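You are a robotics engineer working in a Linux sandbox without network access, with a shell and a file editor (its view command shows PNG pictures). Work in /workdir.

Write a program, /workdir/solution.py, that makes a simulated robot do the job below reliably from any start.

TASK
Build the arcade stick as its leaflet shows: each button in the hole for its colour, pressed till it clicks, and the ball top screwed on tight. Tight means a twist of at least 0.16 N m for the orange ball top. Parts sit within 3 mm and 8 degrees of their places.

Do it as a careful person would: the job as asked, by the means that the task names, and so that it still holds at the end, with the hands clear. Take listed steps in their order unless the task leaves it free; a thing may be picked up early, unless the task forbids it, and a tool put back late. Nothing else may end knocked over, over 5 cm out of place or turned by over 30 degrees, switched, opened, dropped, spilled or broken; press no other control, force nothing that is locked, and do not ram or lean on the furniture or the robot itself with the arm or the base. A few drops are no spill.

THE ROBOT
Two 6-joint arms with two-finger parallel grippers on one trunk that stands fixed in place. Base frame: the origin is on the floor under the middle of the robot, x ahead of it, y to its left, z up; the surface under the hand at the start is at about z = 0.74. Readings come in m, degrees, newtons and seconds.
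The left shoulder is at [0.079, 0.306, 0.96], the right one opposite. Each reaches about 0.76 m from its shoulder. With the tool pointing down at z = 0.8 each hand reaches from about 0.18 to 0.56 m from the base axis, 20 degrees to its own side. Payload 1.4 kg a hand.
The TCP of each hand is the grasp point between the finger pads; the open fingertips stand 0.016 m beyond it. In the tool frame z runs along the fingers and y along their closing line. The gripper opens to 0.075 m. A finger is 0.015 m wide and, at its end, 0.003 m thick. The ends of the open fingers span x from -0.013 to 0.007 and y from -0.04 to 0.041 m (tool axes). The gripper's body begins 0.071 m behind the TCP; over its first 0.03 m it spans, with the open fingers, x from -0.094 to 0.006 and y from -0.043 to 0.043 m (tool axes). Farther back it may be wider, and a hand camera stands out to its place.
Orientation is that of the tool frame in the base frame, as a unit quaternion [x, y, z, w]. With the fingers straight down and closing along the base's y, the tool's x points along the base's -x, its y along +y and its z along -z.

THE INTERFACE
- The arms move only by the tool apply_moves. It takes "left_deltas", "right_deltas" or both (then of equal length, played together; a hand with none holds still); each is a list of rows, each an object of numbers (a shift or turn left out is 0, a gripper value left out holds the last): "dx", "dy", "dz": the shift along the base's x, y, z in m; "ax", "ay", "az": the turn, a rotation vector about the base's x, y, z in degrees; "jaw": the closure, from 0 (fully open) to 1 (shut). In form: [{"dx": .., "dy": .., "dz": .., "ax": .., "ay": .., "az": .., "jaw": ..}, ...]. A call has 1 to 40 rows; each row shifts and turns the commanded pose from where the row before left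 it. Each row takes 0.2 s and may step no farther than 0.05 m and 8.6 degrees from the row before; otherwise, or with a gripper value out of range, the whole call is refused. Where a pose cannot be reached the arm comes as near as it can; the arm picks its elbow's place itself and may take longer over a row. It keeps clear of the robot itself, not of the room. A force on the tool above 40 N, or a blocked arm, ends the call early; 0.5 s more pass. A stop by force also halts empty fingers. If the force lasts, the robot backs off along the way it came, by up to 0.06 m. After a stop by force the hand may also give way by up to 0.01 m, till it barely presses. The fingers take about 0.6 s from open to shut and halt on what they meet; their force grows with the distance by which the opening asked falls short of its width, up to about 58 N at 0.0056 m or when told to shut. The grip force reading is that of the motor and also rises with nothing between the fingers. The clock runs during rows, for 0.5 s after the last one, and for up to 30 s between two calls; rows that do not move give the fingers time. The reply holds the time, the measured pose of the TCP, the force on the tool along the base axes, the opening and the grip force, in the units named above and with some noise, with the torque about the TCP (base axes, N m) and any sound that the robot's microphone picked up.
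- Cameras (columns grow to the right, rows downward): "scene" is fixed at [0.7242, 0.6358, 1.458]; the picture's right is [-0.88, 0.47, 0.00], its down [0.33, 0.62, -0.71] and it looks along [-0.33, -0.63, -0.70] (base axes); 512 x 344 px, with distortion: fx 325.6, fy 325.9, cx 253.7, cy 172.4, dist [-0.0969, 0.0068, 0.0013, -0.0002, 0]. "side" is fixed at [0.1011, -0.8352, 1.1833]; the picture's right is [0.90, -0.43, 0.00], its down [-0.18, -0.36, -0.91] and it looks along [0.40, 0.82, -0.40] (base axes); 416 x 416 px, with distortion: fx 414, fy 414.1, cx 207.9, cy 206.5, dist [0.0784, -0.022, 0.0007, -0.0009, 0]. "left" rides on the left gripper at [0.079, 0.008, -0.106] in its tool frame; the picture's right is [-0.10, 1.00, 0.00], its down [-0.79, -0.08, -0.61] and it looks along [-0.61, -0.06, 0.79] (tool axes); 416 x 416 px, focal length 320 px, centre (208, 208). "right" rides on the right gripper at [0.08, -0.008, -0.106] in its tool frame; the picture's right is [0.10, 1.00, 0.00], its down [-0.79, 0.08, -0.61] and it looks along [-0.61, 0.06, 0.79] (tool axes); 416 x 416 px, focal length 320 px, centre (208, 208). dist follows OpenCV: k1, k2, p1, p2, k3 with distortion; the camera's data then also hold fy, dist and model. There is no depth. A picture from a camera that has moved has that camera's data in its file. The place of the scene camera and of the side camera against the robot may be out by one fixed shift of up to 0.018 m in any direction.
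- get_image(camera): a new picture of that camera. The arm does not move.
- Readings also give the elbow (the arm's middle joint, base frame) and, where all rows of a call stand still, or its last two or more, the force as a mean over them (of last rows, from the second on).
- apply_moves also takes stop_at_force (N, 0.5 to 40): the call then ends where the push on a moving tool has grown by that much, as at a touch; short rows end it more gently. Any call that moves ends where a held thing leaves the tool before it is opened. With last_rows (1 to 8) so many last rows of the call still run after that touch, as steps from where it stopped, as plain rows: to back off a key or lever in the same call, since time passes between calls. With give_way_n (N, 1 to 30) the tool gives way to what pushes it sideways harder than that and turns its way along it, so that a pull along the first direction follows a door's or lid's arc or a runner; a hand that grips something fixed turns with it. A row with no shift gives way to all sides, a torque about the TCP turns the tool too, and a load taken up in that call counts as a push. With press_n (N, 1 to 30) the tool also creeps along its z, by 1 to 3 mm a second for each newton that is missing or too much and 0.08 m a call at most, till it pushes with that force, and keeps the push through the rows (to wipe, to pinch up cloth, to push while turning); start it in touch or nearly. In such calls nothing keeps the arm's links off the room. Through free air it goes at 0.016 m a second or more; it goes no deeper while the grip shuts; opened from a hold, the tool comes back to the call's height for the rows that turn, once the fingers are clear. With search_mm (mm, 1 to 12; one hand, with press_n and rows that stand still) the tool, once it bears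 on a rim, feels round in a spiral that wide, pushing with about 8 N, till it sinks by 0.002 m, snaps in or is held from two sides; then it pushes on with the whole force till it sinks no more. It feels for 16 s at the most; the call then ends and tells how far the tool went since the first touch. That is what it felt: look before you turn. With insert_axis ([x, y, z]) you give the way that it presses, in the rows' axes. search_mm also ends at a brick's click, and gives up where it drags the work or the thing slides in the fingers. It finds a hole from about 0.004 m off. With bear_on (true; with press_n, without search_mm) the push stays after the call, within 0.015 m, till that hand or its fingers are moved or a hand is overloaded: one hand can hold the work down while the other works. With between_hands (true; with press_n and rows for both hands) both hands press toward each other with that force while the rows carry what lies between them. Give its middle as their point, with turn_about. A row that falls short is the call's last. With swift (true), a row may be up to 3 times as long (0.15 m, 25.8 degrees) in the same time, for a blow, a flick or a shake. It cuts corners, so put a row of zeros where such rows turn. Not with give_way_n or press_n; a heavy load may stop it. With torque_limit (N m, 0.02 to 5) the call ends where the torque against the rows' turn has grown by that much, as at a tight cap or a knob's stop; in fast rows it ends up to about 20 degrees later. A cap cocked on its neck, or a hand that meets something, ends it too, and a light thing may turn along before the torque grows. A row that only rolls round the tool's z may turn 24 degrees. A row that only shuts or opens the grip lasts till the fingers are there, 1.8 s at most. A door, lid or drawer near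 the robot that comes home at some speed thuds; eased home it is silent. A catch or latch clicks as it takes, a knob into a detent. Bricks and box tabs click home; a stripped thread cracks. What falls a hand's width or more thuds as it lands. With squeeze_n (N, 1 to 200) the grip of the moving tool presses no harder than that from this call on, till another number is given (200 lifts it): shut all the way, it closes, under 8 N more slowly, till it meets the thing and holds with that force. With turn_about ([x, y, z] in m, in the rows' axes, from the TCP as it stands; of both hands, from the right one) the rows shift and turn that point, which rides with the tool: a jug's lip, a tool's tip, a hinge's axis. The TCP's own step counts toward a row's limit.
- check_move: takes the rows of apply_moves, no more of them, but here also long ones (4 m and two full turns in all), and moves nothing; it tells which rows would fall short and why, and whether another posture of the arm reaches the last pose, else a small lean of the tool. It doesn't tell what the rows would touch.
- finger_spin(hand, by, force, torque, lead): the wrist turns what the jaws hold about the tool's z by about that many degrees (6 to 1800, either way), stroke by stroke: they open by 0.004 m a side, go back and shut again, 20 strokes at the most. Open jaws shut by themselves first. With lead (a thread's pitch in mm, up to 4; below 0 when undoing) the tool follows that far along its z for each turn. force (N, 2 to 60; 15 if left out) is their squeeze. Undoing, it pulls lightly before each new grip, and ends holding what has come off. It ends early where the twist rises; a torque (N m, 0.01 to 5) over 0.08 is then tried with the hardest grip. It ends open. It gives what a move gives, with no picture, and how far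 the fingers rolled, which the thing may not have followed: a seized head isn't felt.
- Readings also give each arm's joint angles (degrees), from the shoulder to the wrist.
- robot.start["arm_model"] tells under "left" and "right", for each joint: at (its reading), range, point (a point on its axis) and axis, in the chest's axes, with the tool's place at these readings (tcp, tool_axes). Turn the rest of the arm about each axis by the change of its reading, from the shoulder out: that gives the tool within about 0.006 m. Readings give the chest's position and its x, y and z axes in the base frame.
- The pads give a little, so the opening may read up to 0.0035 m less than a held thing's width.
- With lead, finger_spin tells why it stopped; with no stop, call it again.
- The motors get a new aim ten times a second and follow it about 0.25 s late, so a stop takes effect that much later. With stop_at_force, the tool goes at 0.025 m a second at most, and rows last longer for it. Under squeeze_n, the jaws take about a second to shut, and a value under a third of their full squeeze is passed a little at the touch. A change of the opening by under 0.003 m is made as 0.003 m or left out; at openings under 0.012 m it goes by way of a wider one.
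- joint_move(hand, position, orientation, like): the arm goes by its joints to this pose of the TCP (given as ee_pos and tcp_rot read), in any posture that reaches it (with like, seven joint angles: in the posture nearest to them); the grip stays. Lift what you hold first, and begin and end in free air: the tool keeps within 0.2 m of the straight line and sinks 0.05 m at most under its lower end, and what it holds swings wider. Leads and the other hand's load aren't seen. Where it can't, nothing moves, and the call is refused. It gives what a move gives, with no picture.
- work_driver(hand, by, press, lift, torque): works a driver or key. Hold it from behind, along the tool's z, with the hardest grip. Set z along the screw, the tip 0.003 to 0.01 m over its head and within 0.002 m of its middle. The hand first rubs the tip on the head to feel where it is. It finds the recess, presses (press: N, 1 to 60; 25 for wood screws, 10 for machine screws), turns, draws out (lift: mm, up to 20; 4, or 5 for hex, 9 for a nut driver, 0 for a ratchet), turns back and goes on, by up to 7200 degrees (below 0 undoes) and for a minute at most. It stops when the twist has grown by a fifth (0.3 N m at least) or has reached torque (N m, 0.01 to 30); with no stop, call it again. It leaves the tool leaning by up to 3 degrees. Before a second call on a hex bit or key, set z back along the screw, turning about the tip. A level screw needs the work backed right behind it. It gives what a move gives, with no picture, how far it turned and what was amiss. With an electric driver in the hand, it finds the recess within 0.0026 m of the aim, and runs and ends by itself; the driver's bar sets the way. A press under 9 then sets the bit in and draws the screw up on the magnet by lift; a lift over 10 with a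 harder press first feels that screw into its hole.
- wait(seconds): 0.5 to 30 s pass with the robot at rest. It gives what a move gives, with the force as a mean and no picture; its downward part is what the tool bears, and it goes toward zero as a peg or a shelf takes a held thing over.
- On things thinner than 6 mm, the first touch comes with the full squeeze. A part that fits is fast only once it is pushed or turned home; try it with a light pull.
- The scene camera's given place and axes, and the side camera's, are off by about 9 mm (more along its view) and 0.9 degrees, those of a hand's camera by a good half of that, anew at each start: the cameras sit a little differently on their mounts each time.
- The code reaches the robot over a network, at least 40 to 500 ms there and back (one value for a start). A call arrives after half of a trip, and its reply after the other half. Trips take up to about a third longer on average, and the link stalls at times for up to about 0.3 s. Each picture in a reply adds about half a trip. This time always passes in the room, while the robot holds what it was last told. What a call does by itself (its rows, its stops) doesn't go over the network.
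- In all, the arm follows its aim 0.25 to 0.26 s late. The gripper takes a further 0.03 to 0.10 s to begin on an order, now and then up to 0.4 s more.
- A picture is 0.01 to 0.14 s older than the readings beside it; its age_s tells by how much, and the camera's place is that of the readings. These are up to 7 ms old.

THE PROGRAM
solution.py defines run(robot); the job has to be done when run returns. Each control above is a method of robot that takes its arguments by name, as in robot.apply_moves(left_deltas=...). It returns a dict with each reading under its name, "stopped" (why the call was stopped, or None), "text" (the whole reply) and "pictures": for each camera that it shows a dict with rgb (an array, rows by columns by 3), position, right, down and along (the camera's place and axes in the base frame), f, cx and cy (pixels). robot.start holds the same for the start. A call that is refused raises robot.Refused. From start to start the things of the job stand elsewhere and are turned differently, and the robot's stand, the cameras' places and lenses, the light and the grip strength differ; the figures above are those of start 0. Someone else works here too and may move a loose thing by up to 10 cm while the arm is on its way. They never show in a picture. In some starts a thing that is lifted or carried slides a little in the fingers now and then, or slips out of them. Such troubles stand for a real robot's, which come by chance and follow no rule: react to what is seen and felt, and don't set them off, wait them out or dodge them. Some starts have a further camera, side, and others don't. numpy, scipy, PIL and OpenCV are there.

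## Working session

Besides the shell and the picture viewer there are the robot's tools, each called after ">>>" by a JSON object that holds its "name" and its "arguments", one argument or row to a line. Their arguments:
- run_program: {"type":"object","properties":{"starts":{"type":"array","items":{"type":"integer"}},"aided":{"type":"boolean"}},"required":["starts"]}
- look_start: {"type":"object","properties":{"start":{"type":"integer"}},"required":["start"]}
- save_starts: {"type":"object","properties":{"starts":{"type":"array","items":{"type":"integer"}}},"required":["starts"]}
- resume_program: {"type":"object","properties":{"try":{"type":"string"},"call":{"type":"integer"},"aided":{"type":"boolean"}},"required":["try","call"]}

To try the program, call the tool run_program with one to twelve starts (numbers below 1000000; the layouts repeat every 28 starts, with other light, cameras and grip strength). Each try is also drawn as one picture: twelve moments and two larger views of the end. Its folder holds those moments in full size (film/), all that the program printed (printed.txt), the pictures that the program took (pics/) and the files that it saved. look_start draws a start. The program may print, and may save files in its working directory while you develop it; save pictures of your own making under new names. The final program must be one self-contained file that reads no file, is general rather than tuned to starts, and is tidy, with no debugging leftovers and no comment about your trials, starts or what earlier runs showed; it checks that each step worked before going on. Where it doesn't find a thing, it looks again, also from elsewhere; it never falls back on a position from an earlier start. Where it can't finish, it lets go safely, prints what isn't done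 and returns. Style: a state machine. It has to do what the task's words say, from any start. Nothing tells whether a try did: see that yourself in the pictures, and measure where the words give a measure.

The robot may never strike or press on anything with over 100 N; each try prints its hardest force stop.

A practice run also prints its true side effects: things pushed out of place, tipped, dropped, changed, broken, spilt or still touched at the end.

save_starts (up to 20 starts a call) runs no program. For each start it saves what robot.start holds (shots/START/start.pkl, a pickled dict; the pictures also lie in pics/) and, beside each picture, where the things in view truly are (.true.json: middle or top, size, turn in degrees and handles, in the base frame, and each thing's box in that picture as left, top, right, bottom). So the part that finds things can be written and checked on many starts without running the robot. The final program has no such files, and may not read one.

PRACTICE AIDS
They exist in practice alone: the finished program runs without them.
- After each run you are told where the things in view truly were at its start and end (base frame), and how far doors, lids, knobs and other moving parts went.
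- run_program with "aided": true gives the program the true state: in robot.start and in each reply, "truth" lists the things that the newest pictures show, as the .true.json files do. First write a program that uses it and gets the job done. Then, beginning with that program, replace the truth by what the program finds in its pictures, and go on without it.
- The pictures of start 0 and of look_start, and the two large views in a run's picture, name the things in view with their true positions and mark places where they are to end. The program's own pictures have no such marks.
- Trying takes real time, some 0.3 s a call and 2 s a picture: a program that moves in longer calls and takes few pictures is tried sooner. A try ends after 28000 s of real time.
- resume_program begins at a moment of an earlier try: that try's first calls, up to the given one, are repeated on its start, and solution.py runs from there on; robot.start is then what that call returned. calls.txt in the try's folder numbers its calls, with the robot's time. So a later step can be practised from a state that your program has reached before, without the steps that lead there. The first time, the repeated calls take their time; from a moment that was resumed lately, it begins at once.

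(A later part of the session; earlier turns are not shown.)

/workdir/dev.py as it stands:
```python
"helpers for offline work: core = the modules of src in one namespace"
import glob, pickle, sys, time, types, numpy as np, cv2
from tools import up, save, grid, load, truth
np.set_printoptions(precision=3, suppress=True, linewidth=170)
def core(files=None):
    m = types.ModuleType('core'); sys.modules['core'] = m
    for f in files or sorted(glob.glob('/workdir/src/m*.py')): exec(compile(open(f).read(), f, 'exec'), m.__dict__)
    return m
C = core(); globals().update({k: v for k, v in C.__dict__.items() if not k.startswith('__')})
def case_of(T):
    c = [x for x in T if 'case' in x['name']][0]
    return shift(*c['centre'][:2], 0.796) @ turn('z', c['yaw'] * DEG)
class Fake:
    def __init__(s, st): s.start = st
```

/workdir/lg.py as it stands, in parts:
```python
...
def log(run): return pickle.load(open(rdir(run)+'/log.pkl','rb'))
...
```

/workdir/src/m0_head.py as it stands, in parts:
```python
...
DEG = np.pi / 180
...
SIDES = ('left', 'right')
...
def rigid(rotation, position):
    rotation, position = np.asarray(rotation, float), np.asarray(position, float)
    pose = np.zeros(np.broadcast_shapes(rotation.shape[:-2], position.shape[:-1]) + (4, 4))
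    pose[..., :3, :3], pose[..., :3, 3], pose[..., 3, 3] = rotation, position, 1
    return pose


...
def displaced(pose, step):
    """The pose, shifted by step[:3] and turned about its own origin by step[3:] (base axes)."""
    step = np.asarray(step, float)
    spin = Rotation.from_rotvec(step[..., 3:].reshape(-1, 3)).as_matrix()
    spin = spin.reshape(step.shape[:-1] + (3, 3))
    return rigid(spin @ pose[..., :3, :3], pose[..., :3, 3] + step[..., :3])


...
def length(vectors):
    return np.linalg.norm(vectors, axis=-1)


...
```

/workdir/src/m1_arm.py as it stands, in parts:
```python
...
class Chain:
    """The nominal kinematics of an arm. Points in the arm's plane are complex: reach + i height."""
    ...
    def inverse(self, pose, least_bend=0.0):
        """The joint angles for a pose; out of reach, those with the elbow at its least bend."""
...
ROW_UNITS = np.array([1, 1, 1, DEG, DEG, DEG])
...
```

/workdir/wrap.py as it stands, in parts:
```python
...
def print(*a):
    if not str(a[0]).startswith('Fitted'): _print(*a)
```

>>> {"name": "run_program", "arguments": {
  "starts": [37,53,51,61,48,49,54,69,52,55,42,44],
  "aided": true
}}

```text
start 37: the program ran to its end; ended at 1621 s after 589 calls; force stops 0; side effects: none; picture: runs/035_start37/film.png
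truly, at the start (base frame, m): grey arcade stick case middle [0.515, -0.08, 0.789], turned -90.0 degrees; black shaft cover middle [0.493, 0.109, 0.755], turned 47.0 degrees; white dust washer middle [0.638, 0.174, 0.755], turned -104.0 degrees; wooden palm rest middle [0.57, 0.357, 0.748], turned 170.0 degrees; red arcade button middle [0.303, -0.357, 0.756], turned -168.0 degrees; yellow arcade button middle [0.363, 0.137, 0.756], turned 125.0 degrees; green arcade button middle [0.772, -0.265, 0.756], turned -127.0 degrees; blue arcade button middle [0.687, -0.207, 0.756], turned 122.0 degrees; green arcade button middle [0.462, 0.164, 0.756], turned 80.0 degrees; blue arcade button middle [0.369, -0.09, 0.756], turned -107.0 degrees; red arcade button middle [0.538, -0.267, 0.756], turned -83.0 degrees; yellow arcade button middle [0.367, 0.01, 0.756], turned -99.0 degrees; small white arcade button middle [0.565, -0.355, 0.756], turned 153.0 degrees; small purple arcade button middle [0.313, -0.116, 0.756], turned 176.0 degrees; orange ball top middle [0.667, -0.013, 0.756], turned -91.0 degrees; black pickup middle [0.48, -0.54, 0.757], turned -90.0 degrees
truly, at the end (base frame, m): grey arcade stick case middle [0.49, -0.071, 0.789], turned -80.0 degrees; black shaft cover middle [0.489, 0.025, 0.811], turned -171.0 degrees; white dust washer middle [0.488, 0.026, 0.797], turned -122.0 degrees; wooden palm rest middle [0.417, -0.083, 0.804], turned 100.0 degrees; red arcade button middle [0.495, -0.148, 0.791], turned -98.0 degrees; yellow arcade button middle [0.494, -0.19, 0.791], turned 115.0 degrees; green arcade button middle [0.537, -0.141, 0.791], turned -85.0 degrees; blue arcade button middle [0.536, -0.183, 0.791], turned 135.0 degrees; green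 arcade button middle [0.47, -0.07, 0.791], turned 67.0 degrees; blue arcade button middle [0.488, -0.108, 0.791], turned -141.0 degrees; red arcade button middle [0.511, -0.062, 0.791], turned 141.0 degrees; yellow arcade button middle [0.53, -0.101, 0.791], turned -43.0 degrees; small white arcade button middle [0.545, 0.065, 0.791], turned -146.0 degrees; small purple arcade button middle [0.556, 0.001, 0.791], turned 176.0 degrees; orange ball top middle [0.489, 0.025, 0.845], turned -66.0 degrees; black pickup middle [0.48, -0.54, 0.757], turned -90.0 degrees
Setback: the white button is not where it was seen.
The arcade stick is built.
calls 587 clock 1619 real 614 setbacks {0: 1} off: []; worst of the rest 1.1 [[-67.0], [-66.0], [-66.0]]

start 53: the program ran to its end; ended at 1442 s after 614 calls; force stops 0; side effects: none; picture: runs/035_start53/film.png
truly, at the start (base frame, m): grey arcade stick case middle [0.501, -0.023, 0.789], turned -92.0 degrees; black shaft cover middle [0.56, 0.187, 0.755], turned -111.0 degrees; white dust washer middle [0.677, 0.223, 0.755], turned -98.0 degrees; wooden palm rest middle [0.39, 0.383, 0.748], turned 95.0 degrees; red arcade button middle [0.681, -0.218, 0.756], turned 4.0 degrees; yellow arcade button middle [0.464, 0.365, 0.756], turned -42.0 degrees; green arcade button middle [0.541, -0.256, 0.756], turned -46.0 degrees; blue arcade button middle [0.687, -0.123, 0.756], turned 12.0 degrees; green arcade button middle [0.324, -0.05, 0.756], turned -84.0 degrees; blue arcade button middle [0.317, -0.18, 0.756], turned 173.0 degrees; red arcade button middle [0.414, -0.269, 0.756], turned 4.0 degrees; yellow arcade button middle [0.351, 0.17, 0.756], turned 47.0 degrees; small white arcade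 button middle [0.532, -0.373, 0.756], turned 164.0 degrees; small purple arcade button middle [0.55, 0.273, 0.756], turned -124.0 degrees; orange ball top middle [0.666, -0.015, 0.756], turned 51.0 degrees; black pickup middle [0.48, -0.49, 0.757], turned -90.0 degrees
truly, at the end (base frame, m): grey arcade stick case middle [0.477, -0.01, 0.789], turned -83.0 degrees; black shaft cover middle [0.48, 0.086, 0.811], turned -125.0 degrees; white dust washer middle [0.479, 0.087, 0.797], turned -115.0 degrees; wooden palm rest middle [0.405, -0.02, 0.804], turned -82.0 degrees; red arcade button middle [0.499, -0.002, 0.791], turned 31.0 degrees; yellow arcade button middle [0.477, -0.129, 0.791], turned -87.0 degrees; green arcade button middle [0.521, -0.082, 0.791], turned -84.0 degrees; blue arcade button middle [0.519, -0.124, 0.791], turned 8.0 degrees; green arcade button middle [0.457, -0.008, 0.791], turned -90.0 degrees; blue arcade button middle [0.474, -0.047, 0.791], turned 113.0 degrees; red arcade button middle [0.48, -0.088, 0.791], turned -1.0 degrees; yellow arcade button middle [0.516, -0.041, 0.791], turned 49.0 degrees; small white arcade button middle [0.538, 0.124, 0.791], turned -145.0 degrees; small purple arcade button middle [0.546, 0.059, 0.791], turned -138.0 degrees; orange ball top middle [0.48, 0.086, 0.845], turned 162.0 degrees; black pickup middle [0.48, -0.49, 0.757], turned -90.0 degrees
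Setback: the right arm stopped in row 4 (right hand): the held thing left the tool; the commanded pose is now the measured one.
The arcade stick is built.
calls 612 clock 1442 real 598 setbacks {8: 1} off: []; worst of the rest 1.9 [[162.0], [161.0], [162.0]]

start 51: the program ran to its end; ended at 1485 s after 586 calls; force stops 0; side effects: none; picture: runs/035_start51/film.png
truly, at the start (base frame, m): grey arcade stick case middle [0.437, -0.033, 0.789], turned -4.0 degrees; black shaft cover middle [0.659, -0.061, 0.755], turned 84.0 degrees; white dust washer middle [0.621, 0.175, 0.755], turned -88.0 degrees; wooden palm rest middle [0.402, 0.367, 0.748], turned 67.0 degrees; red arcade button middle [0.234, -0.259, 0.756], turned -32.0 degrees; yellow arcade button middle [0.223, 0.044, 0.756], turned -123.0 degrees; green arcade button middle [0.436, -0.268, 0.756], turned 103.0 degrees; blue arcade button middle [0.679, -0.293, 0.756], turned -145.0 degrees; green arcade button middle [0.474, 0.182, 0.756], turned -81.0 degrees; blue arcade button middle [0.491, -0.184, 0.756], turned -64.0 degrees; red arcade button middle [0.561, -0.355, 0.756], turned -63.0 degrees; yellow arcade button middle [0.344, 0.15, 0.756], turned 93.0 degrees; small white arcade button middle [0.638, -0.108, 0.756], turned 127.0 degrees; small purple arcade button middle [0.436, 0.12, 0.756], turned -12.0 degrees; orange ball top middle [0.61, 0.315, 0.756], turned -29.0 degrees
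truly, at the end (base frame, m): grey arcade stick case middle [0.437, -0.033, 0.789], turned -4.0 degrees; black shaft cover middle [0.343, -0.011, 0.811], turned 80.0 degrees; white dust washer middle [0.343, -0.012, 0.797], turned 166.0 degrees; wooden palm rest middle [0.432, -0.107, 0.804], turned -4.0 degrees; red arcade button middle [0.433, -0.011, 0.791], turned 84.0 degrees; yellow arcade button middle [0.553, -0.057, 0.791], turned -153.0 degrees; green arcade button middle [0.43, -0.053, 0.791], turned 141.0 degrees; blue arcade button middle [0.472, -0.044, 0.791], turned -114.0 degrees; green arcade button middle [0.516, -0.004, 0.791], turned -100.0 degrees; blue arcade button middle [0.556, -0.015, 0.791], turned -49.0 degrees; red arcade button middle [0.513, -0.046, 0.791], turned -25.0 degrees; yellow arcade button middle [0.475, -0.002, 0.791], turned -16.0 degrees; small white arcade button middle [0.317, 0.052, 0.791], turned 161.0 degrees; small purple arcade button middle [0.382, 0.048, 0.791], turned -24.0 degrees; orange ball top middle [0.343, -0.012, 0.845], turned -81.0 degrees; black pickup middle [0.48, -0.54, 0.757], turned -90.0 degrees
Setback: the red button is not where it was seen.
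Setback: the shaft cover is not where it was seen.
The arcade stick is built.
calls 584 clock 1484 real 594 setbacks {2: 1, 10: 1} off: []; worst of the rest 1.0 [[-81.0], [-80.0], [-81.0]]

start 61: the program ran to its end; ended at 1278 s after 550 calls; force stops 0; side effects: none; picture: runs/035_start61/film.png
truly, at the start (base frame, m): grey arcade stick case middle [0.465, -0.13, 0.789], turned -90.0 degrees; black shaft cover middle [0.417, 0.072, 0.755], turned 178.0 degrees; white dust washer middle [0.567, 0.138, 0.755], turned -95.0 degrees; wooden palm rest middle [0.593, 0.346, 0.748], turned -98.0 degrees; red arcade button middle [0.43, -0.358, 0.756], turned 122.0 degrees; yellow arcade button middle [0.633, -0.161, 0.756], turned 18.0 degrees; green arcade button middle [0.632, -0.223, 0.756], turned -170.0 degrees; blue arcade button middle [0.291, -0.268, 0.756], turned -74.0 degrees; green arcade button middle [0.264, -0.09, 0.756], turned -45.0 degrees; blue arcade button middle [0.522, -0.388, 0.756], turned 48.0 degrees; red arcade button middle [0.506, -0.499, 0.756], turned -110.0 degrees; yellow arcade button middle [0.376, 0.13, 0.756], turned 86.0 degrees; small white arcade button middle [0.447, -0.413, 0.756], turned 8.0 degrees; small purple arcade button middle [0.623, 0.012, 0.756], turned -25.0 degrees; orange ball top middle [0.247, 0.048, 0.756], turned 55.0 degrees; black pickup middle [0.43, -0.59, 0.757], turned -90.0 degrees
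truly, at the end (base frame, m): grey arcade stick case middle [0.465, -0.13, 0.789], turned -90.0 degrees; black shaft cover middle [0.48, -0.034, 0.811], turned 167.0 degrees; white dust washer middle [0.48, -0.034, 0.797], turned 24.0 degrees; wooden palm rest middle [0.391, -0.129, 0.804], turned 90.0 degrees; red arcade button middle [0.487, -0.125, 0.791], turned 155.0 degrees; yellow arcade button middle [0.499, -0.166, 0.791], turned -21.0 degrees; green arcade button middle [0.499, -0.207, 0.791], turned -140.0 degrees; blue arcade button middle [0.457, -0.166, 0.791], turned -104.0 degrees; green arcade button middle [0.445, -0.125, 0.791], turned -65.0 degrees; blue arcade button middle [0.491, -0.248, 0.791], turned 75.0 degrees; red arcade button middle [0.457, -0.207, 0.791], turned -97.0 degrees; yellow arcade button middle [0.449, -0.248, 0.791], turned 176.0 degrees; small white arcade button middle [0.542, -0.005, 0.791], turned 55.0 degrees; small purple arcade button middle [0.542, -0.07, 0.791], turned -35.0 degrees; orange ball top middle [0.48, -0.035, 0.845], turned 123.0 degrees; black pickup middle [0.43, -0.59, 0.757], turned -90.0 degrees
The arcade stick is built.
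calls 548 clock 1278 real 538 setbacks {} off: []; worst of the rest 1.2 [[122.0], [123.0], [123.0]]

start 48: the program ran to its end; ended at 1265 s after 530 calls; force stops 0; side effects: none; picture: runs/035_start48/film.png
truly, at the start (base frame, m): grey arcade stick case middle [0.416, -0.094, 0.789], turned -178.0 degrees; black shaft cover middle [0.384, 0.264, 0.755], turned -179.0 degrees; white dust washer middle [0.583, 0.175, 0.755], turned -90.0 degrees; wooden palm rest middle [0.511, 0.36, 0.748], turned 124.0 degrees; red arcade button middle [0.258, -0.283, 0.756], turned -167.0 degrees; yellow arcade button middle [0.37, 0.198, 0.756], turned -132.0 degrees; green arcade button middle [0.507, -0.298, 0.756], turned -37.0 degrees; blue arcade button middle [0.381, -0.245, 0.756], turned -85.0 degrees; green arcade button middle [0.549, 0.069, 0.756], turned -120.0 degrees; blue arcade button middle [0.625, -0.273, 0.756], turned -131.0 degrees; red arcade button middle [0.381, -0.352, 0.756], turned -7.0 degrees; yellow arcade button middle [0.255, 0.247, 0.756], turned -89.0 degrees; small white arcade button middle [0.497, -0.375, 0.756], turned -89.0 degrees; small purple arcade button middle [0.614, -0.062, 0.756], turned 85.0 degrees; orange ball top middle [0.393, 0.079, 0.756], turned 175.0 degrees; black pickup middle [0.43, -0.54, 0.757], turned -90.0 degrees
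truly, at the end (base frame, m): grey arcade stick case middle [0.416, -0.094, 0.789], turned -178.0 degrees; black shaft cover middle [0.511, -0.106, 0.811], turned 36.0 degrees; white dust washer middle [0.511, -0.106, 0.797], turned -55.0 degrees; wooden palm rest middle [0.413, -0.02, 0.804], turned -178.0 degrees; red arcade button middle [0.422, -0.116, 0.791], turned -176.0 degrees; yellow arcade button middle [0.382, -0.129, 0.791], turned -157.0 degrees; green arcade button middle [0.341, -0.131, 0.791], turned -9.0 degrees; blue arcade button middle [0.299, -0.124, 0.791], turned -61.0 degrees; green arcade button middle [0.421, -0.074, 0.791], turned -140.0 degrees; blue arcade button middle [0.38, -0.087, 0.791], turned -90.0 degrees; red arcade button middle [0.339, -0.089, 0.791], turned 49.0 degrees; yellow arcade button middle [0.298, -0.082, 0.791], turned -97.0 degrees; small white arcade button middle [0.544, -0.167, 0.791], turned -169.0 degrees; small purple arcade button middle [0.479, -0.169, 0.791], turned 96.0 degrees; orange ball top middle [0.512, -0.106, 0.845], turned 151.0 degrees; black pickup middle [0.43, -0.54, 0.757], turned -90.0 degrees
The arcade stick is built.
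calls 528 clock 1264 real 530 setbacks {} off: []; worst of the rest 1.0 [[150.0], [151.0], [151.0]]

start 49: the program ran to its end; ended at 1210 s after 550 calls; force stops 0; side effects: none; picture: runs/035_start49/film.png
truly, at the start (base frame, m): grey arcade stick case middle [0.365, 0.374, 0.789], turned -41.0 degrees; black shaft cover middle [0.314, 0.648, 0.755], turned -115.0 degrees; white dust washer middle [0.213, 0.618, 0.755], turned -21.0 degrees; wooden palm rest middle [0.168, 0.795, 0.748], turned 38.0 degrees; red arcade button middle [0.535, 0.258, 0.756], turned -37.0 degrees; yellow arcade button middle [0.158, 0.465, 0.756], turned -17.0 degrees; green arcade button middle [0.234, 0.234, 0.756], turned -64.0 degrees; blue arcade button middle [0.432, 0.117, 0.756], turned -94.0 degrees; green arcade button middle [-0.02, 0.569, 0.756], turned -46.0 degrees; blue arcade button middle [0.479, 0.474, 0.756], turned -63.0 degrees; red arcade button middle [0.599, 0.296, 0.756], turned -5.0 degrees; yellow arcade button middle [0.181, 0.309, 0.756], turned 46.0 degrees; small white arcade button middle [0.519, 0.077, 0.756], turned -131.0 degrees; small purple arcade button middle [0.419, 0.56, 0.756], turned 179.0 degrees; orange ball top middle [0.292, 0.552, 0.757], turned 124.0 degrees; lever parts board middle [0.203, 0.592, 0.747], turned -21.0 degrees
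truly, at the end (base frame, m): grey arcade stick case middle [0.365, 0.374, 0.789], turned -41.0 degrees; black shaft cover middle [0.303, 0.447, 0.811], turned -137.0 degrees; white dust washer middle [0.303, 0.447, 0.797], turned 3.0 degrees; wooden palm rest middle [0.316, 0.319, 0.804], turned -41.0 degrees; red arcade button middle [0.375, 0.394, 0.791], turned -75.0 degrees; yellow arcade button middle [0.443, 0.285, 0.791], turned -51.0 degrees; green arcade button middle [0.445, 0.349, 0.791], turned -12.0 degrees; blue arcade button middle [0.386, 0.344, 0.791], turned -60.0 degrees; green arcade button middle [0.348, 0.362, 0.791], turned -138.0 degrees; blue arcade button middle [0.471, 0.316, 0.791], turned -92.0 degrees; red arcade button middle [0.417, 0.318, 0.791], turned -1.0 degrees; yellow arcade button middle [0.414, 0.376, 0.791], turned 10.0 degrees; small white arcade button middle [0.321, 0.514, 0.791], turned -168.0 degrees; small purple arcade button middle [0.37, 0.472, 0.791], turned 174.0 degrees; orange ball top middle [0.303, 0.448, 0.845], turned -132.0 degrees; lever parts board middle [0.203, 0.592, 0.747], turned -21.0 degrees
The arcade stick is built.
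calls 548 clock 1210 real 532 setbacks {} off: []; worst of the rest 1.1 [[-132.0], [-132.0], [-132.0]]

start 54: the program ran to its end; ended at 1136 s after 510 calls; force stops 0; side effects: none; picture: runs/035_start54/film.png
truly, at the start (base frame, m): grey arcade stick case middle [0.465, -0.13, 0.789], turned -90.0 degrees; black shaft cover middle [0.321, -0.03, 0.755], turned 96.0 degrees; white dust washer middle [0.545, 0.15, 0.755], turned -92.0 degrees; wooden palm rest middle [0.526, 0.337, 0.748], turned -148.0 degrees; red arcade button middle [0.273, -0.182, 0.756], turned -26.0 degrees; yellow arcade button middle [0.678, 0.154, 0.756], turned -58.0 degrees; green arcade button middle [0.496, -0.341, 0.756], turned 151.0 degrees; blue arcade button middle [0.207, -0.208, 0.756], turned 172.0 degrees; green arcade button middle [0.269, 0.15, 0.756], turned 151.0 degrees; blue arcade button middle [0.635, -0.257, 0.756], turned -101.0 degrees; red arcade button middle [0.575, -0.478, 0.756], turned 97.0 degrees; yellow arcade button middle [0.423, 0.194, 0.756], turned 13.0 degrees; small white arcade button middle [0.437, -0.39, 0.756], turned -99.0 degrees; small purple arcade button middle [0.4, 0.076, 0.756], turned -172.0 degrees; orange ball top middle [0.602, 0.017, 0.756], turned 174.0 degrees; lever parts board middle [0.517, 0.151, 0.747], turned -92.0 degrees
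truly, at the end (base frame, m): grey arcade stick case middle [0.465, -0.13, 0.789], turned -90.0 degrees; white dust washer middle [0.479, -0.033, 0.797], turned -124.0 degrees; wooden palm rest middle [0.39, -0.129, 0.804], turned 90.0 degrees; red arcade button middle [0.487, -0.125, 0.791], turned 34.0 degrees; yellow arcade button middle [0.499, -0.166, 0.791], turned -91.0 degrees; green arcade button middle [0.499, -0.207, 0.791], turned -142.0 degrees; blue arcade button middle [0.457, -0.166, 0.791], turned -92.0 degrees; green arcade button middle [0.445, -0.125, 0.791], turned -158.0 degrees; blue arcade button middle [0.491, -0.248, 0.791], turned -98.0 degrees; red arcade button middle [0.457, -0.207, 0.791], turned 163.0 degrees; yellow arcade button middle [0.449, -0.248, 0.791], turned -17.0 degrees; small white arcade button middle [0.542, -0.005, 0.791], turned -53.0 degrees; small purple arcade button middle [0.542, -0.07, 0.791], turned 163.0 degrees; orange ball top middle [0.48, -0.035, 0.845], turned 136.0 degrees; black pickup middle [0.43, -0.59, 0.757], turned -90.0 degrees; silver pickup middle [0.43, -0.665, 0.757], turned -90.0 degrees
The arcade stick is built.
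calls 508 clock 1136 real 487 setbacks {} off: []; worst of the rest 2.3 [[139.0], [135.0], [136.0]]

start 69: the program ran to its end; ended at 1734 s after 690 calls; force stops 0; side effects: none; picture: runs/035_start69/film.png
truly, at the start (base frame, m): grey arcade stick case middle [0.472, -0.092, 0.789], turned 4.0 degrees; black shaft cover middle [0.728, 0.115, 0.755], turned -16.0 degrees; white dust washer middle [0.633, 0.125, 0.755], turned -90.0 degrees; wooden palm rest middle [0.4, 0.278, 0.748], turned -30.0 degrees; red arcade button middle [0.539, -0.372, 0.756], turned 5.0 degrees; yellow arcade button middle [0.313, 0.086, 0.756], turned 127.0 degrees; green arcade button middle [0.313, -0.297, 0.756], turned 116.0 degrees; blue arcade button middle [0.628, -0.361, 0.756], turned 119.0 degrees; green arcade button middle [0.679, -0.192, 0.756], turned -56.0 degrees; blue arcade button middle [0.379, -0.258, 0.756], turned 56.0 degrees; red arcade button middle [0.387, -0.481, 0.756], turned -31.0 degrees; yellow arcade button middle [0.673, 0.004, 0.756], turned 164.0 degrees; small white arcade button middle [0.308, -0.362, 0.756], turned -108.0 degrees; small purple arcade button middle [0.425, 0.059, 0.756], turned 36.0 degrees; orange ball top middle [0.733, 0.196, 0.756], turned 14.0 degrees; black pickup middle [0.48, -0.59, 0.757], turned -90.0 degrees
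truly, at the end (base frame, m): grey arcade stick case middle [0.472, -0.092, 0.789], turned 4.0 degrees; black shaft cover middle [0.376, -0.083, 0.811], turned -69.0 degrees; white dust washer middle [0.376, -0.083, 0.797], turned -140.0 degrees; wooden palm rest middle [0.477, -0.166, 0.804], turned 4.0 degrees; red arcade button middle [0.466, -0.071, 0.791], turned 23.0 degrees; yellow arcade button middle [0.591, -0.101, 0.791], turned 114.0 degrees; green arcade button middle [0.468, -0.113, 0.791], turned 162.0 degrees; blue arcade button middle [0.508, -0.098, 0.791], turned -64.0 degrees; green arcade button middle [0.547, -0.054, 0.791], turned -37.0 degrees; blue arcade button middle [0.588, -0.059, 0.791], turned 74.0 degrees; red arcade button middle [0.549, -0.096, 0.791], turned 132.0 degrees; yellow arcade button middle [0.506, -0.056, 0.791], turned 143.0 degrees; small white arcade button middle [0.342, -0.023, 0.791], turned -49.0 degrees; small purple arcade button middle [0.407, -0.019, 0.791], turned 64.0 degrees; orange ball top middle [0.376, -0.083, 0.845], turned -71.0 degrees; black pickup middle [0.48, -0.59, 0.757], turned -90.0 degrees
Setback: the blue button is not where it was seen.
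Setback: the right arm stopped in row 15 (right hand): the held thing left the tool; the commanded pose is now the measured one.
Setback: the blue button is not where it was seen.
The arcade stick is built.
calls 688 clock 1734 real 667 setbacks {7: 3} off: []; worst of the rest 1.5 [[-71.0], [-71.0], [-71.0]]

start 52: the program ran to its end; ended at 1590 s after 588 calls; force stops 0; side effects: none; picture: runs/035_start52/film.png
truly, at the start (base frame, m): grey arcade stick case middle [0.512, -0.124, 0.789], turned -93.0 degrees; black shaft cover middle [0.518, 0.265, 0.755], turned -85.0 degrees; white dust washer middle [0.633, 0.125, 0.755], turned -90.0 degrees; wooden palm rest middle [0.308, 0.196, 0.748], turned 142.0 degrees; red arcade button middle [0.674, -0.174, 0.756], turned -40.0 degrees; yellow arcade button middle [0.363, 0.004, 0.756], turned -47.0 degrees; green arcade button middle [0.25, -0.28, 0.756], turned -135.0 degrees; blue arcade button middle [0.561, -0.388, 0.756], turned -127.0 degrees; green arcade button middle [0.664, 0.234, 0.756], turned -90.0 degrees; blue arcade button middle [0.423, -0.442, 0.756], turned 173.0 degrees; red arcade button middle [0.359, -0.33, 0.756], turned 17.0 degrees; yellow arcade button middle [0.713, 0.095, 0.756], turned -149.0 degrees; small white arcade button middle [0.426, -0.371, 0.756], turned -147.0 degrees; small purple arcade button middle [0.662, -0.02, 0.756], turned 99.0 degrees; orange ball top middle [0.485, 0.146, 0.756], turned -37.0 degrees; black pickup middle [0.48, -0.59, 0.757], turned -90.0 degrees
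truly, at the end (base frame, m): grey arcade stick case middle [0.49, -0.15, 0.789], turned -85.0 degrees; black shaft cover middle [0.496, -0.055, 0.811], turned -119.0 degrees; white dust washer middle [0.496, -0.054, 0.797], turned -130.0 degrees; wooden palm rest middle [0.416, -0.156, 0.804], turned 95.0 degrees; red arcade button middle [0.511, -0.144, 0.791], turned -31.0 degrees; yellow arcade button middle [0.527, -0.183, 0.791], turned 145.0 degrees; green arcade button middle [0.53, -0.224, 0.791], turned 128.0 degrees; blue arcade button middle [0.526, -0.266, 0.791], turned -67.0 degrees; green arcade button middle [0.469, -0.147, 0.791], turned -126.0 degrees; blue arcade button middle [0.485, -0.187, 0.791], turned 175.0 degrees; red arcade button middle [0.488, -0.228, 0.791], turned 59.0 degrees; yellow arcade button middle [0.484, -0.269, 0.791], turned 180.0 degrees; small white arcade button middle [0.556, -0.019, 0.791], turned -96.0 degrees; small purple arcade button middle [0.561, -0.084, 0.791], turned 99.0 degrees; orange ball top middle [0.496, -0.055, 0.845], turned -54.0 degrees; black pickup middle [0.48, -0.59, 0.757], turned -90.0 degrees
Setback: the purple button is not where it was seen.
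The arcade stick is built.
calls 586 clock 1588 real 611 setbacks {1: 1} off: []; worst of the rest 1.3 [[-50.0], [-55.0], [-54.0]]

start 55: the program ran to its end; ended at 1860 s after 669 calls; force stops 0; side effects: none; picture: runs/035_start55/film.png
truly, at the start (base frame, m): grey arcade stick case middle [0.529, -0.186, 0.789], turned 86.0 degrees; black shaft cover middle [0.389, 0.081, 0.755], turned 125.0 degrees; white dust washer middle [0.61, 0.089, 0.755], turned -87.0 degrees; wooden palm rest middle [0.479, 0.277, 0.748], turned 172.0 degrees; red arcade button middle [0.259, -0.35, 0.756], turned -15.0 degrees; yellow arcade button middle [0.263, 0.066, 0.756], turned 171.0 degrees; green arcade button middle [0.671, -0.418, 0.756], turned -58.0 degrees; blue arcade button middle [0.334, -0.233, 0.756], turned -176.0 degrees; green arcade button middle [0.32, 0.078, 0.756], turned 110.0 degrees; blue arcade button middle [0.473, -0.445, 0.756], turned -152.0 degrees; red arcade button middle [0.329, -0.163, 0.756], turned 161.0 degrees; yellow arcade button middle [0.297, 0.144, 0.756], turned 173.0 degrees; small white arcade button middle [0.392, -0.411, 0.756], turned -116.0 degrees; small purple arcade button middle [0.379, -0.107, 0.756], turned -38.0 degrees; orange ball top middle [0.376, -0.003, 0.756], turned -118.0 degrees; black pickup middle [0.43, -0.59, 0.757], turned -90.0 degrees
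truly, at the end (base frame, m): grey arcade stick case middle [0.513, -0.195, 0.789], turned 81.0 degrees; black shaft cover middle [0.482, -0.286, 0.811], turned 150.0 degrees; white dust washer middle [0.481, -0.286, 0.797], turned -91.0 degrees; wooden palm rest middle [0.585, -0.207, 0.804], turned -99.0 degrees; red arcade button middle [0.533, -0.12, 0.791], turned 123.0 degrees; yellow arcade button middle [0.485, -0.154, 0.791], turned 171.0 degrees; green arcade button middle [0.532, -0.203, 0.791], turned -43.0 degrees; blue arcade button middle [0.506, -0.074, 0.791], turned 96.0 degrees; green arcade button middle [0.492, -0.113, 0.791], turned 130.0 degrees; blue arcade button middle [0.526, -0.161, 0.791], turned -169.0 degrees; red arcade button middle [0.49, -0.196, 0.791], turned 138.0 degrees; yellow arcade button middle [0.548, -0.081, 0.791], turned 132.0 degrees; small white arcade button middle [0.416, -0.306, 0.791], turned -108.0 degrees; small purple arcade button middle [0.427, -0.241, 0.791], turned -38.0 degrees; orange ball top middle [0.482, -0.286, 0.845], turned -148.0 degrees; black pickup middle [0.43, -0.59, 0.757], turned -90.0 degrees
Setback: the right arm stopped in row 6 (right hand): the held thing left the tool; the commanded pose is now the measured one.
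The arcade stick is built.
calls 667 clock 1859 real 690 setbacks {12: 1} off: []; worst of the rest 2.4 [[-149.0], [-148.0], [-148.0]]

start 42: the program ran to its end; ended at 1232 s after 544 calls; force stops 0; side effects: none; picture: runs/035_start42/film.png
truly, at the start (base frame, m): grey arcade stick case middle [0.465, -0.13, 0.789], turned -90.0 degrees; black shaft cover middle [0.493, 0.15, 0.747], turned 58.0 degrees; white dust washer middle [0.594, 0.122, 0.755], turned -119.0 degrees; wooden palm rest middle [0.364, 0.29, 0.748], turned 3.0 degrees; red arcade button middle [0.376, -0.419, 0.756], turned -106.0 degrees; yellow arcade button middle [0.414, 0.09, 0.756], turned -102.0 degrees; green arcade button middle [0.623, -0.425, 0.756], turned -7.0 degrees; blue arcade button middle [0.62, -0.09, 0.756], turned -170.0 degrees; green arcade button middle [0.263, 0.039, 0.756], turned 173.0 degrees; blue arcade button middle [0.606, -0.169, 0.756], turned 178.0 degrees; red arcade button middle [0.566, -0.34, 0.756], turned -65.0 degrees; yellow arcade button middle [0.398, 0.176, 0.756], turned -99.0 degrees; small white arcade button middle [0.625, -0.285, 0.756], turned -31.0 degrees; small purple arcade button middle [0.243, -0.029, 0.756], turned -38.0 degrees; orange ball top middle [0.264, -0.094, 0.756], turned -80.0 degrees; black pickup middle [0.43, -0.59, 0.757], turned -90.0 degrees
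truly, at the end (base frame, m): grey arcade stick case middle [0.465, -0.13, 0.789], turned -90.0 degrees; black shaft cover middle [0.481, -0.035, 0.811], turned 42.0 degrees; white dust washer middle [0.481, -0.035, 0.797], turned -136.0 degrees; wooden palm rest middle [0.391, -0.129, 0.804], turned -90.0 degrees; red arcade button middle [0.457, -0.207, 0.791], turned -38.0 degrees; yellow arcade button middle [0.499, -0.166, 0.791], turned -71.0 degrees; green arcade button middle [0.499, -0.207, 0.791], turned 60.0 degrees; blue arcade button middle [0.457, -0.166, 0.791], turned 144.0 degrees; green arcade button middle [0.445, -0.125, 0.791], turned 136.0 degrees; blue arcade button middle [0.491, -0.248, 0.791], turned -160.0 degrees; red arcade button middle [0.487, -0.125, 0.791], turned 33.0 degrees; yellow arcade button middle [0.449, -0.248, 0.791], turned -123.0 degrees; small purple arcade button middle [0.542, -0.07, 0.791], turned -80.0 degrees; black pickup middle [0.43, -0.59, 0.757], turned -90.0 degrees; silver pickup middle [0.43, -0.665, 0.757], turned -90.0 degrees
The arcade stick is built.
calls 542 clock 1232 real 615 setbacks {} off: []; worst of the rest 1.2 [[175.0], [175.0]]

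start 44: the program ran to its end; ended at 1517 s after 592 calls; force stops 0; side effects: none; picture: runs/035_start44/film.png
truly, at the start (base frame, m): grey arcade stick case middle [0.504, 0.02, 0.789], turned 36.0 degrees; black shaft cover middle [0.697, 0.269, 0.755], turned -41.0 degrees; white dust washer middle [0.633, 0.275, 0.755], turned -90.0 degrees; wooden palm rest middle [0.669, 0.504, 0.748], turned -170.0 degrees; red arcade button middle [0.281, -0.307, 0.756], turned 15.0 degrees; yellow arcade button middle [0.607, 0.382, 0.756], turned 23.0 degrees; green arcade button middle [0.323, -0.217, 0.756], turned 153.0 degrees; blue arcade button middle [0.573, -0.281, 0.756], turned 16.0 degrees; green arcade button middle [0.288, 0.362, 0.756], turned 22.0 degrees; blue arcade button middle [0.442, -0.339, 0.756], turned 41.0 degrees; red arcade button middle [0.413, -0.251, 0.756], turned -64.0 degrees; yellow arcade button middle [0.266, 0.163, 0.756], turned 47.0 degrees; small white arcade button middle [0.505, -0.254, 0.756], turned 2.0 degrees; small purple arcade button middle [0.495, 0.391, 0.756], turned -101.0 degrees; orange ball top middle [0.47, 0.248, 0.756], turned 75.0 degrees; black pickup middle [0.48, -0.44, 0.757], turned -90.0 degrees
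truly, at the end (base frame, m): grey arcade stick case middle [0.504, 0.02, 0.789], turned 36.0 degrees; black shaft cover middle [0.418, -0.024, 0.811], turned -141.0 degrees; white dust washer middle [0.418, -0.023, 0.797], turned -134.0 degrees; wooden palm rest middle [0.548, -0.04, 0.804], turned -143.0 degrees; red arcade button middle [0.571, 0.059, 0.791], turned 65.0 degrees; yellow arcade button middle [0.609, 0.077, 0.791], turned -6.0 degrees; green arcade button middle [0.512, 0.001, 0.791], turned 48.0 degrees; blue arcade button middle [0.584, 0.111, 0.791], turned 53.0 degrees; green arcade button middle [0.546, 0.093, 0.791], turned -130.0 degrees; blue arcade button middle [0.538, 0.035, 0.791], turned 56.0 degrees; red arcade button middle [0.487, 0.035, 0.791], turned -35.0 degrees; yellow arcade button middle [0.513, 0.069, 0.791], turned -46.0 degrees; small white arcade button middle [0.358, 0.008, 0.791], turned 41.0 degrees; small purple arcade button middle [0.41, 0.047, 0.791], turned -149.0 degrees; orange ball top middle [0.419, -0.024, 0.845], turned 129.0 degrees; silver pickup middle [0.48, -0.515, 0.757], turned -90.0 degrees
Setback: the fingers have missed the dust washer.
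The arcade stick is built.
calls 590 clock 1516 real 605 setbacks {11: 1} off: []; worst of the rest 1.0 [[129.0], [130.0], [129.0]]
```

```bash
cd /workdir; cat tr.py tt.py; for s in 37 51 52 44; do echo == $s; python3 tr.py 035_start$s 3 4 | grep -v colour | cut -c1-170; done
```

```text
import sys,glob
# tr.py RUN [before after]: the trace round each setback
run=sys.argv[1]; a,b=(int(sys.argv[2]),int(sys.argv[3])) if len(sys.argv)>2 else (3,3)
for d in sorted(glob.glob('/workdir/runs/%s*'%run)):
    L=[l.rstrip() for l in open(d+'/trace.txt') if ' colour ' not in l or 'False' in l]
    keep=sorted({j for i,l in enumerate(L) if 'SETBACK' in l or 'make_room' in l for j in range(max(i-a,0),min(i+b+1,len(L)))})
    if keep: print('##',d.split('/')[-1])
    for j in keep: print(('..\n' if j-1 not in keep and j!=keep[0] else '')+L[j][:170])
from lg import *
# tt.py RUN NAME a b: how the truth of a thing changes
L=log(sys.argv[1]); last={}
for i in range(int(sys.argv[3]),min(int(sys.argv[4])+1,len(L))):
    T=[(t['centre'],t['yaw'],t['tilt']) for t in L[i][2].get('truth',[]) if sys.argv[2] in t['name']] if L[i][0] in('get_image','start') else []
    for t in T:
        k=str(t[0])+str(t[2])
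        if k not in last: print(i,t); last[k]=1
== 37
## 035_start37
97-97 choose 0s  === white button
97-97 plan 2s  right cost 8.6 lean 40 direct
97-100 pick 6s 0.12/1.9 SETBACK the white button is not where it was seen
100-103 recover 1s
103-107 reassess 3s
107-116 search 13s 0.30/4.8 0.26/3.1 0.29/5.6 0.57/2.7 0.24/3.3 0.40/2.7
116-116 choose 0s  === white button
..
355-355 choose 0s  === shaft cover
355-360 study 7s 0.25/4.4 0.25/3.8 0.30/2.4 0.17/2.0 0.52/1.7 0.23/1.9
360-360 plan 4s  right cost 4.0 lean 15 direct
360-388 make_room 41s
388-388 plan 3s  left cost 2.4 lean 5 direct
388-399 pick 7s 0.83/0.5 0.75/0.4 0.76/0.8
399-411 bring 12s 0.60/1.5
411-412 inspect 1s 0.39/1.0 0.40/1.6
== 51
## 035_start51
146-146 choose 0s  === red button
146-146 plan 3s  right cost 2.8 lean 0 direct
146-149 pick 4s 0.03/2.0 SETBACK the red button is not where it was seen
149-152 recover 1s
152-154 reassess 1s
154-162 search 15s 0.36/0.8 0.12/0.6 0.36/3.1 0.12/0.7 0.26/1.9 0.02/1.2
162-162 choose 0s  === red button
..
366-367 inspect 1s 0.70/0.4 0.73/2.2
367-371 press 2s
371-371 choose 0s  === shaft cover
371-375 study 4s 0.23/1.6 0.26/4.4 0.26/5.0 0.23/4.0 0.29/3.1 0.40/5.7 SETBACK the shaft cover is not where it was seen
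375-378 recover 1s
378-380 reassess 2s
380-388 search 8s 0.26/1.8 0.38/4.1 0.26/2.7 0.56/2.6 0.20/1.0 0.17/1.0
388-388 choose 0s  === shaft cover
== 52
## 035_start52
118-122 press 3s
122-122 choose 0s  === purple button
122-122 plan 0s  right cost 8.3 lean 40 direct
122-151 make_room 37s
151-151 plan 1s  left cost 11.0 lean 50 direct
151-156 pick 5s 0.08/1.4 SETBACK the purple button is not where it was seen
156-159 recover 1s
159-163 reassess 4s
163-172 search 8s 0.24/2.1 0.37/0.2 0.35/2.5 0.66/0.4 0.55/2.6 0.75/0.7
172-172 choose 0s  === purple button
== 44
## 035_start44
387-387 choose 0s  === dust washer
387-392 study 6s 0.08/1.2 0.04/0.7 0.07/2.6 0.10/0.5 -0.00/0.7 0.11/2.2
392-392 plan 1s  left cost 9.1 lean 20 direct
392-402 pick 4s 0.90/0.6 0.83/2.5 0.80/0.7 0.80/1.9 SETBACK the fingers have missed the dust washer
402-405 recover 1s
405-407 reassess 1s
407-416 search 7s 0.81/1.3 0.80/0.9 0.82/1.6 0.84/2.7 0.33/1.4 0.29/2.6
416-416 choose 0s  === dust washer
```

```bash
cd /workdir && python3 tt.py 035_start37 "white arc" 0 125 | head -5; echo; python3 tt.py 035_start51 "red" 0 170 | head -6; echo;  python3 tt.py 035_start51 "cover" 0 395 | head -5; echo; python3 tt.py 035_start52 "purple" 0 180 | head -5; echo; python3 tt.py 035_start44 "washer" 0 440 | head -9; python3 tt.py 035_start44 "board" 0 640; python3 lg.py calls 035_start44 393 404 | cut -c1-150; sed -n '/dust washer/,/ball top/p' runs/035_start44/trace.txt | grep -v colour | cut -c1-150; python3 lg.py fits 035_start44 393 402
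```

```text
0 ([0.565, -0.355, 0.756], 153.0, 0)
100 ([0.613, -0.403, 0.756], 161.0, 0)

0 ([0.234, -0.259, 0.756], -32.0, 0)
0 ([0.561, -0.355, 0.756], -63.0, 0)
149 ([0.286, -0.279, 0.756], -11.0, 0)

0 ([0.659, -0.061, 0.755], 84.0, 0)

0 ([0.662, -0.02, 0.756], 99.0, 0)
156 ([0.641, -0.104, 0.756], 93.0, 0)

0 ([0.633, 0.275, 0.755], -90.0, 0)
407 ([0.63, 0.275, 0.755], -95.0, 0)
434 ([0.417, -0.023, 0.839], -134.0, 0)
440 ([0.418, -0.023, 0.797], -134.0, 0)
11 ([0.605, 0.275, 0.747], -90.0, 0)
393 l 11 d [ 16.4 -37.4   1. ] jaw 0.28 p [621.3 278.2 820.2] F [-4.0, 0.6, -0.5] Tz -0.01 w 53.8
394 get_image
395 l 14 d [  5.9  -1.4 -33.4]  p [626.3 277.1 782.9] F [0.8, 0.2, 0.2] Tz -0.01 w 53.8
396 get_image
397 l 6 d [  4.6   0.6 -13.1]  p [629.2 276.3 768. ] F [-1.2, 0.1, 0.0] Tz 0.0 w 53.8
398 get_image
399 l 2 d [1.9 1.5 1.5]  p [635.5 277.9 778.8] F [-0.7, -0.7, 0.5] Tz -0.01 w 53.8
400 get_image
401 l 1 d [ 1.3 -0.7  5.2]  p [634.1 277.5 777.5] F [3.0, 0.0, -0.8] Tz 0.0 w 53.8
402 l 1 d [0. 0. 0.] jaw 1.00 p [633.3 278.7 777.6] F [0.0, -0.9, -0.2] Tz -0.02 w 0.0
403 l 1 d [-2.2  0.8 -1.2]  p [630.4 279.6 774.6] F [3.8, -1.1, -1.0] Tz 0.01 w 0.0
404 l 1 d [0. 0. 0.] jaw 0.84 p [633.4 278.7 778.8] F [-0.3, 0.4, 0.1] Tz -0.01 w 12.2
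387-387 choose 0s  === dust washer 
387-392 study 6s 0.08/1.2 0.04/0.7 0.07/2.6 0.10/0.5 -0.00/0.7 0.11/2.2 
392-392 plan 1s  left cost 9.1 lean 20 direct
392-402 pick 4s 0.90/0.6 0.83/2.5 0.80/0.7 0.80/1.9 SETBACK the fingers have missed the dust washer
402-405 recover 1s  
405-407 reassess 1s  
407-416 search 7s 0.81/1.3 0.80/0.9 0.82/1.6 0.84/2.7 0.33/1.4 0.29/2.6 
416-416 choose 0s  === dust washer 
416-420 study 4s 0.04/1.1 0.03/1.3 0.07/1.1 0.07/3.7 0.17/3.4 0.10/1.7 
420-420 plan 2s  left cost 14.7 lean 20 direct
420-431 pick 5s 0.89/0.4 0.83/1.7 0.82/0.8 0.82/1.3 
431-439 bring 6s 0.74/0.8 
439-440 inspect 1s 0.77/1.7 0.77/1.8 
440-440 choose 0s  === ball top 
```

View /workdir/v/a.png

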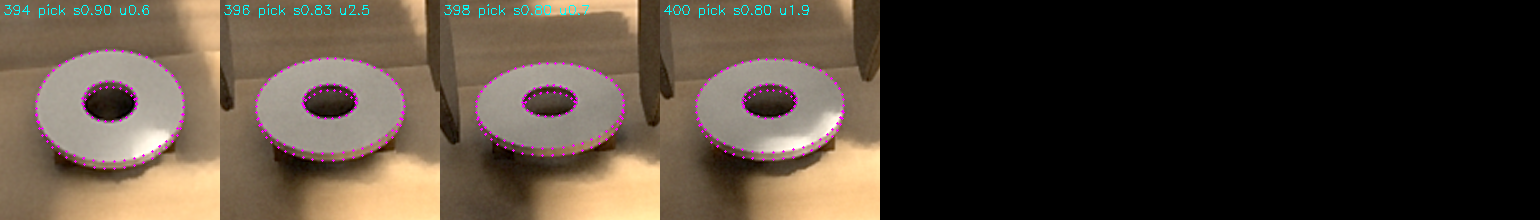

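```bash
cd /workdir && cat > t52.py <<'E'
from lg import *
rows=[]
for d in sorted(glob.glob('runs/03[345]_start*')):
    run=d.split('/')[-1]; L=log(run); ch={h:Chain(L[0][2],h) for h in SIDES}
    rd=lambda r,h: rigid(Rotation.from_quat(r[h+'_tcp_rot']).as_matrix(), r[h+'_ee_pos'])
    cmd={h:rd(L[0][2],h) for h in SIDES}; last=dict(cmd); clock=0
    for i,(n,k,r) in enumerate(L):
        if n=='joint_move' and 'left_ee_pos' in r: cmd[k['hand']]=rigid(Rotation.from_quat(k['orientation']).as_matrix(),k['position'])
        if n=='apply_moves' and 'left_ee_pos' in r:
            h='left' if 'left_deltas' in k else 'right'; c0=cmd[h]
            for x in k[h+'_deltas']:
                cmd[h]=displaced(cmd[h],np.array([x[c] for c in('dx','dy','dz','ax','ay','az')])*ROW_UNITS)
            c=ch[h]; q=c.inverse(cmd[h]); p=rd(r,h)
            d_=(cmd[h]-c0)[:3,3]; w=(p-last[h])[:3,3]
            if not r['stopped'] and length(d_)<0.008 and len(k[h+'_deltas'])<6:
                rows.append((length(w-d_)*1e3,run,i,len(k[h+'_deltas']),(d_*1e3).round(1),(w*1e3).round(1),'cmd',(q/DEG).round(1),'rd',(c.inverse(p)/DEG).round(1), 'jaw' in k[h+'_deltas'][0],length(d_)))
            if r['stopped'] or 'out of reach' in r['text']: cmd[h]=p
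        if 'left_ee_pos' in r: last={h:rd(r,h) for h in SIDES}
R=[r for r in rows if not r[-2] and L and r[3]>1]
for r in sorted(R,key=lambda r:-r[0])[:16]: print('%.1f'%r[0],*r[1:-2])
E_=np.array([r[7][2] for r in R]); M=np.array([r[0] for r in R])
for a,b in zip([20,28,30,32,34,37,40,45,50,60,80],[28,30,32,34,37,40,45,50,60,80,180]):
    k=(E_>=a)&(E_<b)
    if k.any(): print(a,b,k.sum(),'miss',np.percentile(M[k],[50,90,100]).round(1))
E
python3 t52.py; python3 - <<'E'
from lg import *
L=log('035_start44')
for i in (395,397,399,401,402,403,404): print(i,L[i][2]['left_joint angles'],L[i][2]['clock'],L[i][1]['left_deltas'][-2:])
E
```

```text
15.1 034_start23 386 2 [ 2.5 -1.3  2. ] [ 7.6 -1.6 16.2] cmd [  6.7  79.4  24.8  66.8  82.2 112.6] rd [  6.6  77.6  26.8  65.2  82.  112.4]
10.3 035_start44 399 2 [1.9 1.5 1.5] [ 6.3  1.6 10.8] cmd [ 1.5 74.1 34.  49.8 88.7  3.1] rd [ 1.5 73.2 34.9 49.4 88.6  3.2]
7.3 034_start22 220 2 [-1.2 -1.6 -2.3] [-3.1 -4.1 -8.9] cmd [-52.9  64.5  53.3  60.5  92.5  85. ] rd [-52.9  64.8  53.1  60.7  92.6  85.1]
7.3 034_start32 305 3 [ 2.   2.  -6.4] [4.9 3.6 0.1] cmd [-30.1  32.7  92.3  37.8 100.6  37.9] rd [-30.1  32.4  92.1  38.1 100.5  38.1]
6.5 034_start21 176 3 [ 0.7 -0.2 -5.5] [0.7 0.2 1. ] cmd [  1.8  25.7 139.7  37.1  91.8 -10. ] rd [  2.1  23.6 138.7  41.   92.2  -9.4]
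6.5 034_start43 232 3 [ 2.6 -0.1 -5.9] [ 5.3 -0.1  0. ] cmd [ -6.9  25.3 105.6  28.9  90.   -1.2] rd [ -6.8  25.1 105.5  29.2  90.2  -1.2]
6.1 035_start55 303 3 [ 2.6  0.2 -7.4] [ 4.8  0.9 -1.7] cmd [-28.   57.7  49.8  68.8  86.4 104. ] rd [-28.1  57.9  49.3  69.3  86.6 104.1]
6.1 033_start25 200 2 [1.7 0.1 2.4] [ 5.2 -0.2  7.4] cmd [ -1.9  66.5  48.3  60.8  92.8 -23.8] rd [ -2.   66.1  48.3  60.8  92.7 -23.7]
6.1 033_start19 157 2 [ 0.6 -0.1  2.8] [-1.  -1.6 -2.9] cmd [-6.1 75.6 38.2 26.2 92.5 -5.3] rd [-5.9 76.1 37.7 26.8 92.8 -5.2]
6.0 034_start32 401 3 [ 1.1 -1.9 -6.8] [ 2.  -0.9 -1. ] cmd [54.7 59.9 52.6 69.1 79.5 94.9] rd [54.8 59.7 52.1 69.8 79.6 95. ]
5.9 033_start11 412 2 [ 5.3 -2.5  3.9] [ 2.9 -0.2 -1. ] cmd [ 43.3  67.1  47.5  17.  109.2  19.1] rd [ 43.3  67.5  47.3  17.4 108.8  19.2]
5.9 035_start61 230 3 [ 2.1  0.9 -5.7] [ 4.6  1.6 -0.4] cmd [-10.7  32.8  92.3  34.1  99.6  24.3] rd [-10.7  32.7  92.2  34.2  99.5  24.3]
5.9 033_start10 515 3 [ 1.1  1.3 -6.5] [-0.3  1.1 -0.8] cmd [-16.7  33.3 101.3  46.9  86.7  -7.7] rd [-16.7  32.6 101.2  48.1  86.4  -8. ]
5.8 035_start55 657 3 [ 0.9  1.7 -6.1] [ 0.2  0.7 -0.4] cmd [ -1.6  62.4  49.3  65.4  97.9 -97.6] rd [ -1.6  61.7  48.8  66.1  97.6 -97.9]
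5.8 035_start42 152 2 [-1.7  1.  -2.3] [-3.7  1.3 -7.7] cmd [  8.4  66.6  49.1  60.1  88.1 -68.6] rd [  8.4  66.8  49.7  59.9  88.  -68.8]
5.7 034_start43 274 2 [0.6 1.3 1.9] [-1.3  1.9 -3.4] cmd [29.9 68.4 48.5 33.1 88.9 -1.1] rd [30.  68.6 48.8 32.9 88.9 -0.9]
20 28 1 miss [15.1 15.1 15.1]
28 30 1 miss [3.4 3.4 3.4]
30 32 1 miss [1.4 1.4 1.4]
32 34 5 miss [2.8 4.4 5.4]
34 37 9 miss [ 2.2  4.6 10.3]
37 40 8 miss [1.5 3.4 6.1]
40 45 30 miss [1.8 3.6 5.2]
45 50 81 miss [2.2 5.  6.1]
50 60 248 miss [1.6 4.  7.3]
60 80 100 miss [1.4 2.9 5.5]
80 180 214 miss [1.3 2.6 7.3]
395 [1.5, 72.0, 0.0, 35.9, 51.3, 88.2, 3.3] 999.6 [{'dx': -0.0, 'dy': -0.0, 'dz': -0.0024, 'ax': -0.0, 'ay': -0.0, 'az': 0.0}, {'dx': -0.0, 'dy': -0.0, 'dz': -0.0024, 'ax': -0.0, 'ay': -0.0, 'az': 0.0}]
397 [1.7, 72.4, 0.0, 38.8, 47.1, 88.4, 3.3] 1002.0 [{'dx': 0.0, 'dy': 0.0, 'dz': -0.0022, 'ax': 0.0, 'ay': 0.0, 'az': -0.0}, {'dx': 0.0, 'dy': 0.0, 'dz': -0.0022, 'ax': 0.0, 'ay': 0.0, 'az': -0.0}]
399 [1.6, 73.1, 0.0, 35.1, 49.2, 88.7, 3.2] 1003.7 [{'dx': 0.0009, 'dy': 0.0008, 'dz': 0.0008, 'ax': 0.05, 'ay': 0.1, 'az': -0.03}, {'dx': 0.001, 'dy': 0.0007, 'dz': 0.0007, 'ax': 0.05, 'ay': 0.09, 'az': -0.04}]
401 [1.6, 72.8, 0.0, 35.8, 48.9, 88.7, 3.3] 1005.2 [{'dx': 0.0013, 'dy': -0.0007, 'dz': 0.0052, 'ax': -0.13, 'ay': -0.6, 'az': 0.09}]
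402 [1.5, 72.6, 0.0, 36.1, 48.9, 88.5, 3.2] 1006.6 [{'dx': 0.0, 'dy': 0.0, 'dz': 0.0, 'ax': -0.0, 'ay': -0.0, 'az': 0.0, 'jaw': 1.0}]
403 [1.4, 71.8, 0.0, 38.5, 47.7, 88.5, 3.2] 1007.8 [{'dx': -0.0022, 'dy': 0.0008, 'dz': -0.0012, 'ax': -0.13, 'ay': 0.25, 'az': 0.09}]
404 [1.4, 71.8, 0.0, 37.7, 47.9, 88.4, 3.3] 1008.9 [{'dx': 0.0, 'dy': 0.0, 'dz': 0.0, 'ax': -0.0, 'ay': -0.0, 'az': 0.0, 'jaw': 0.84}]
```

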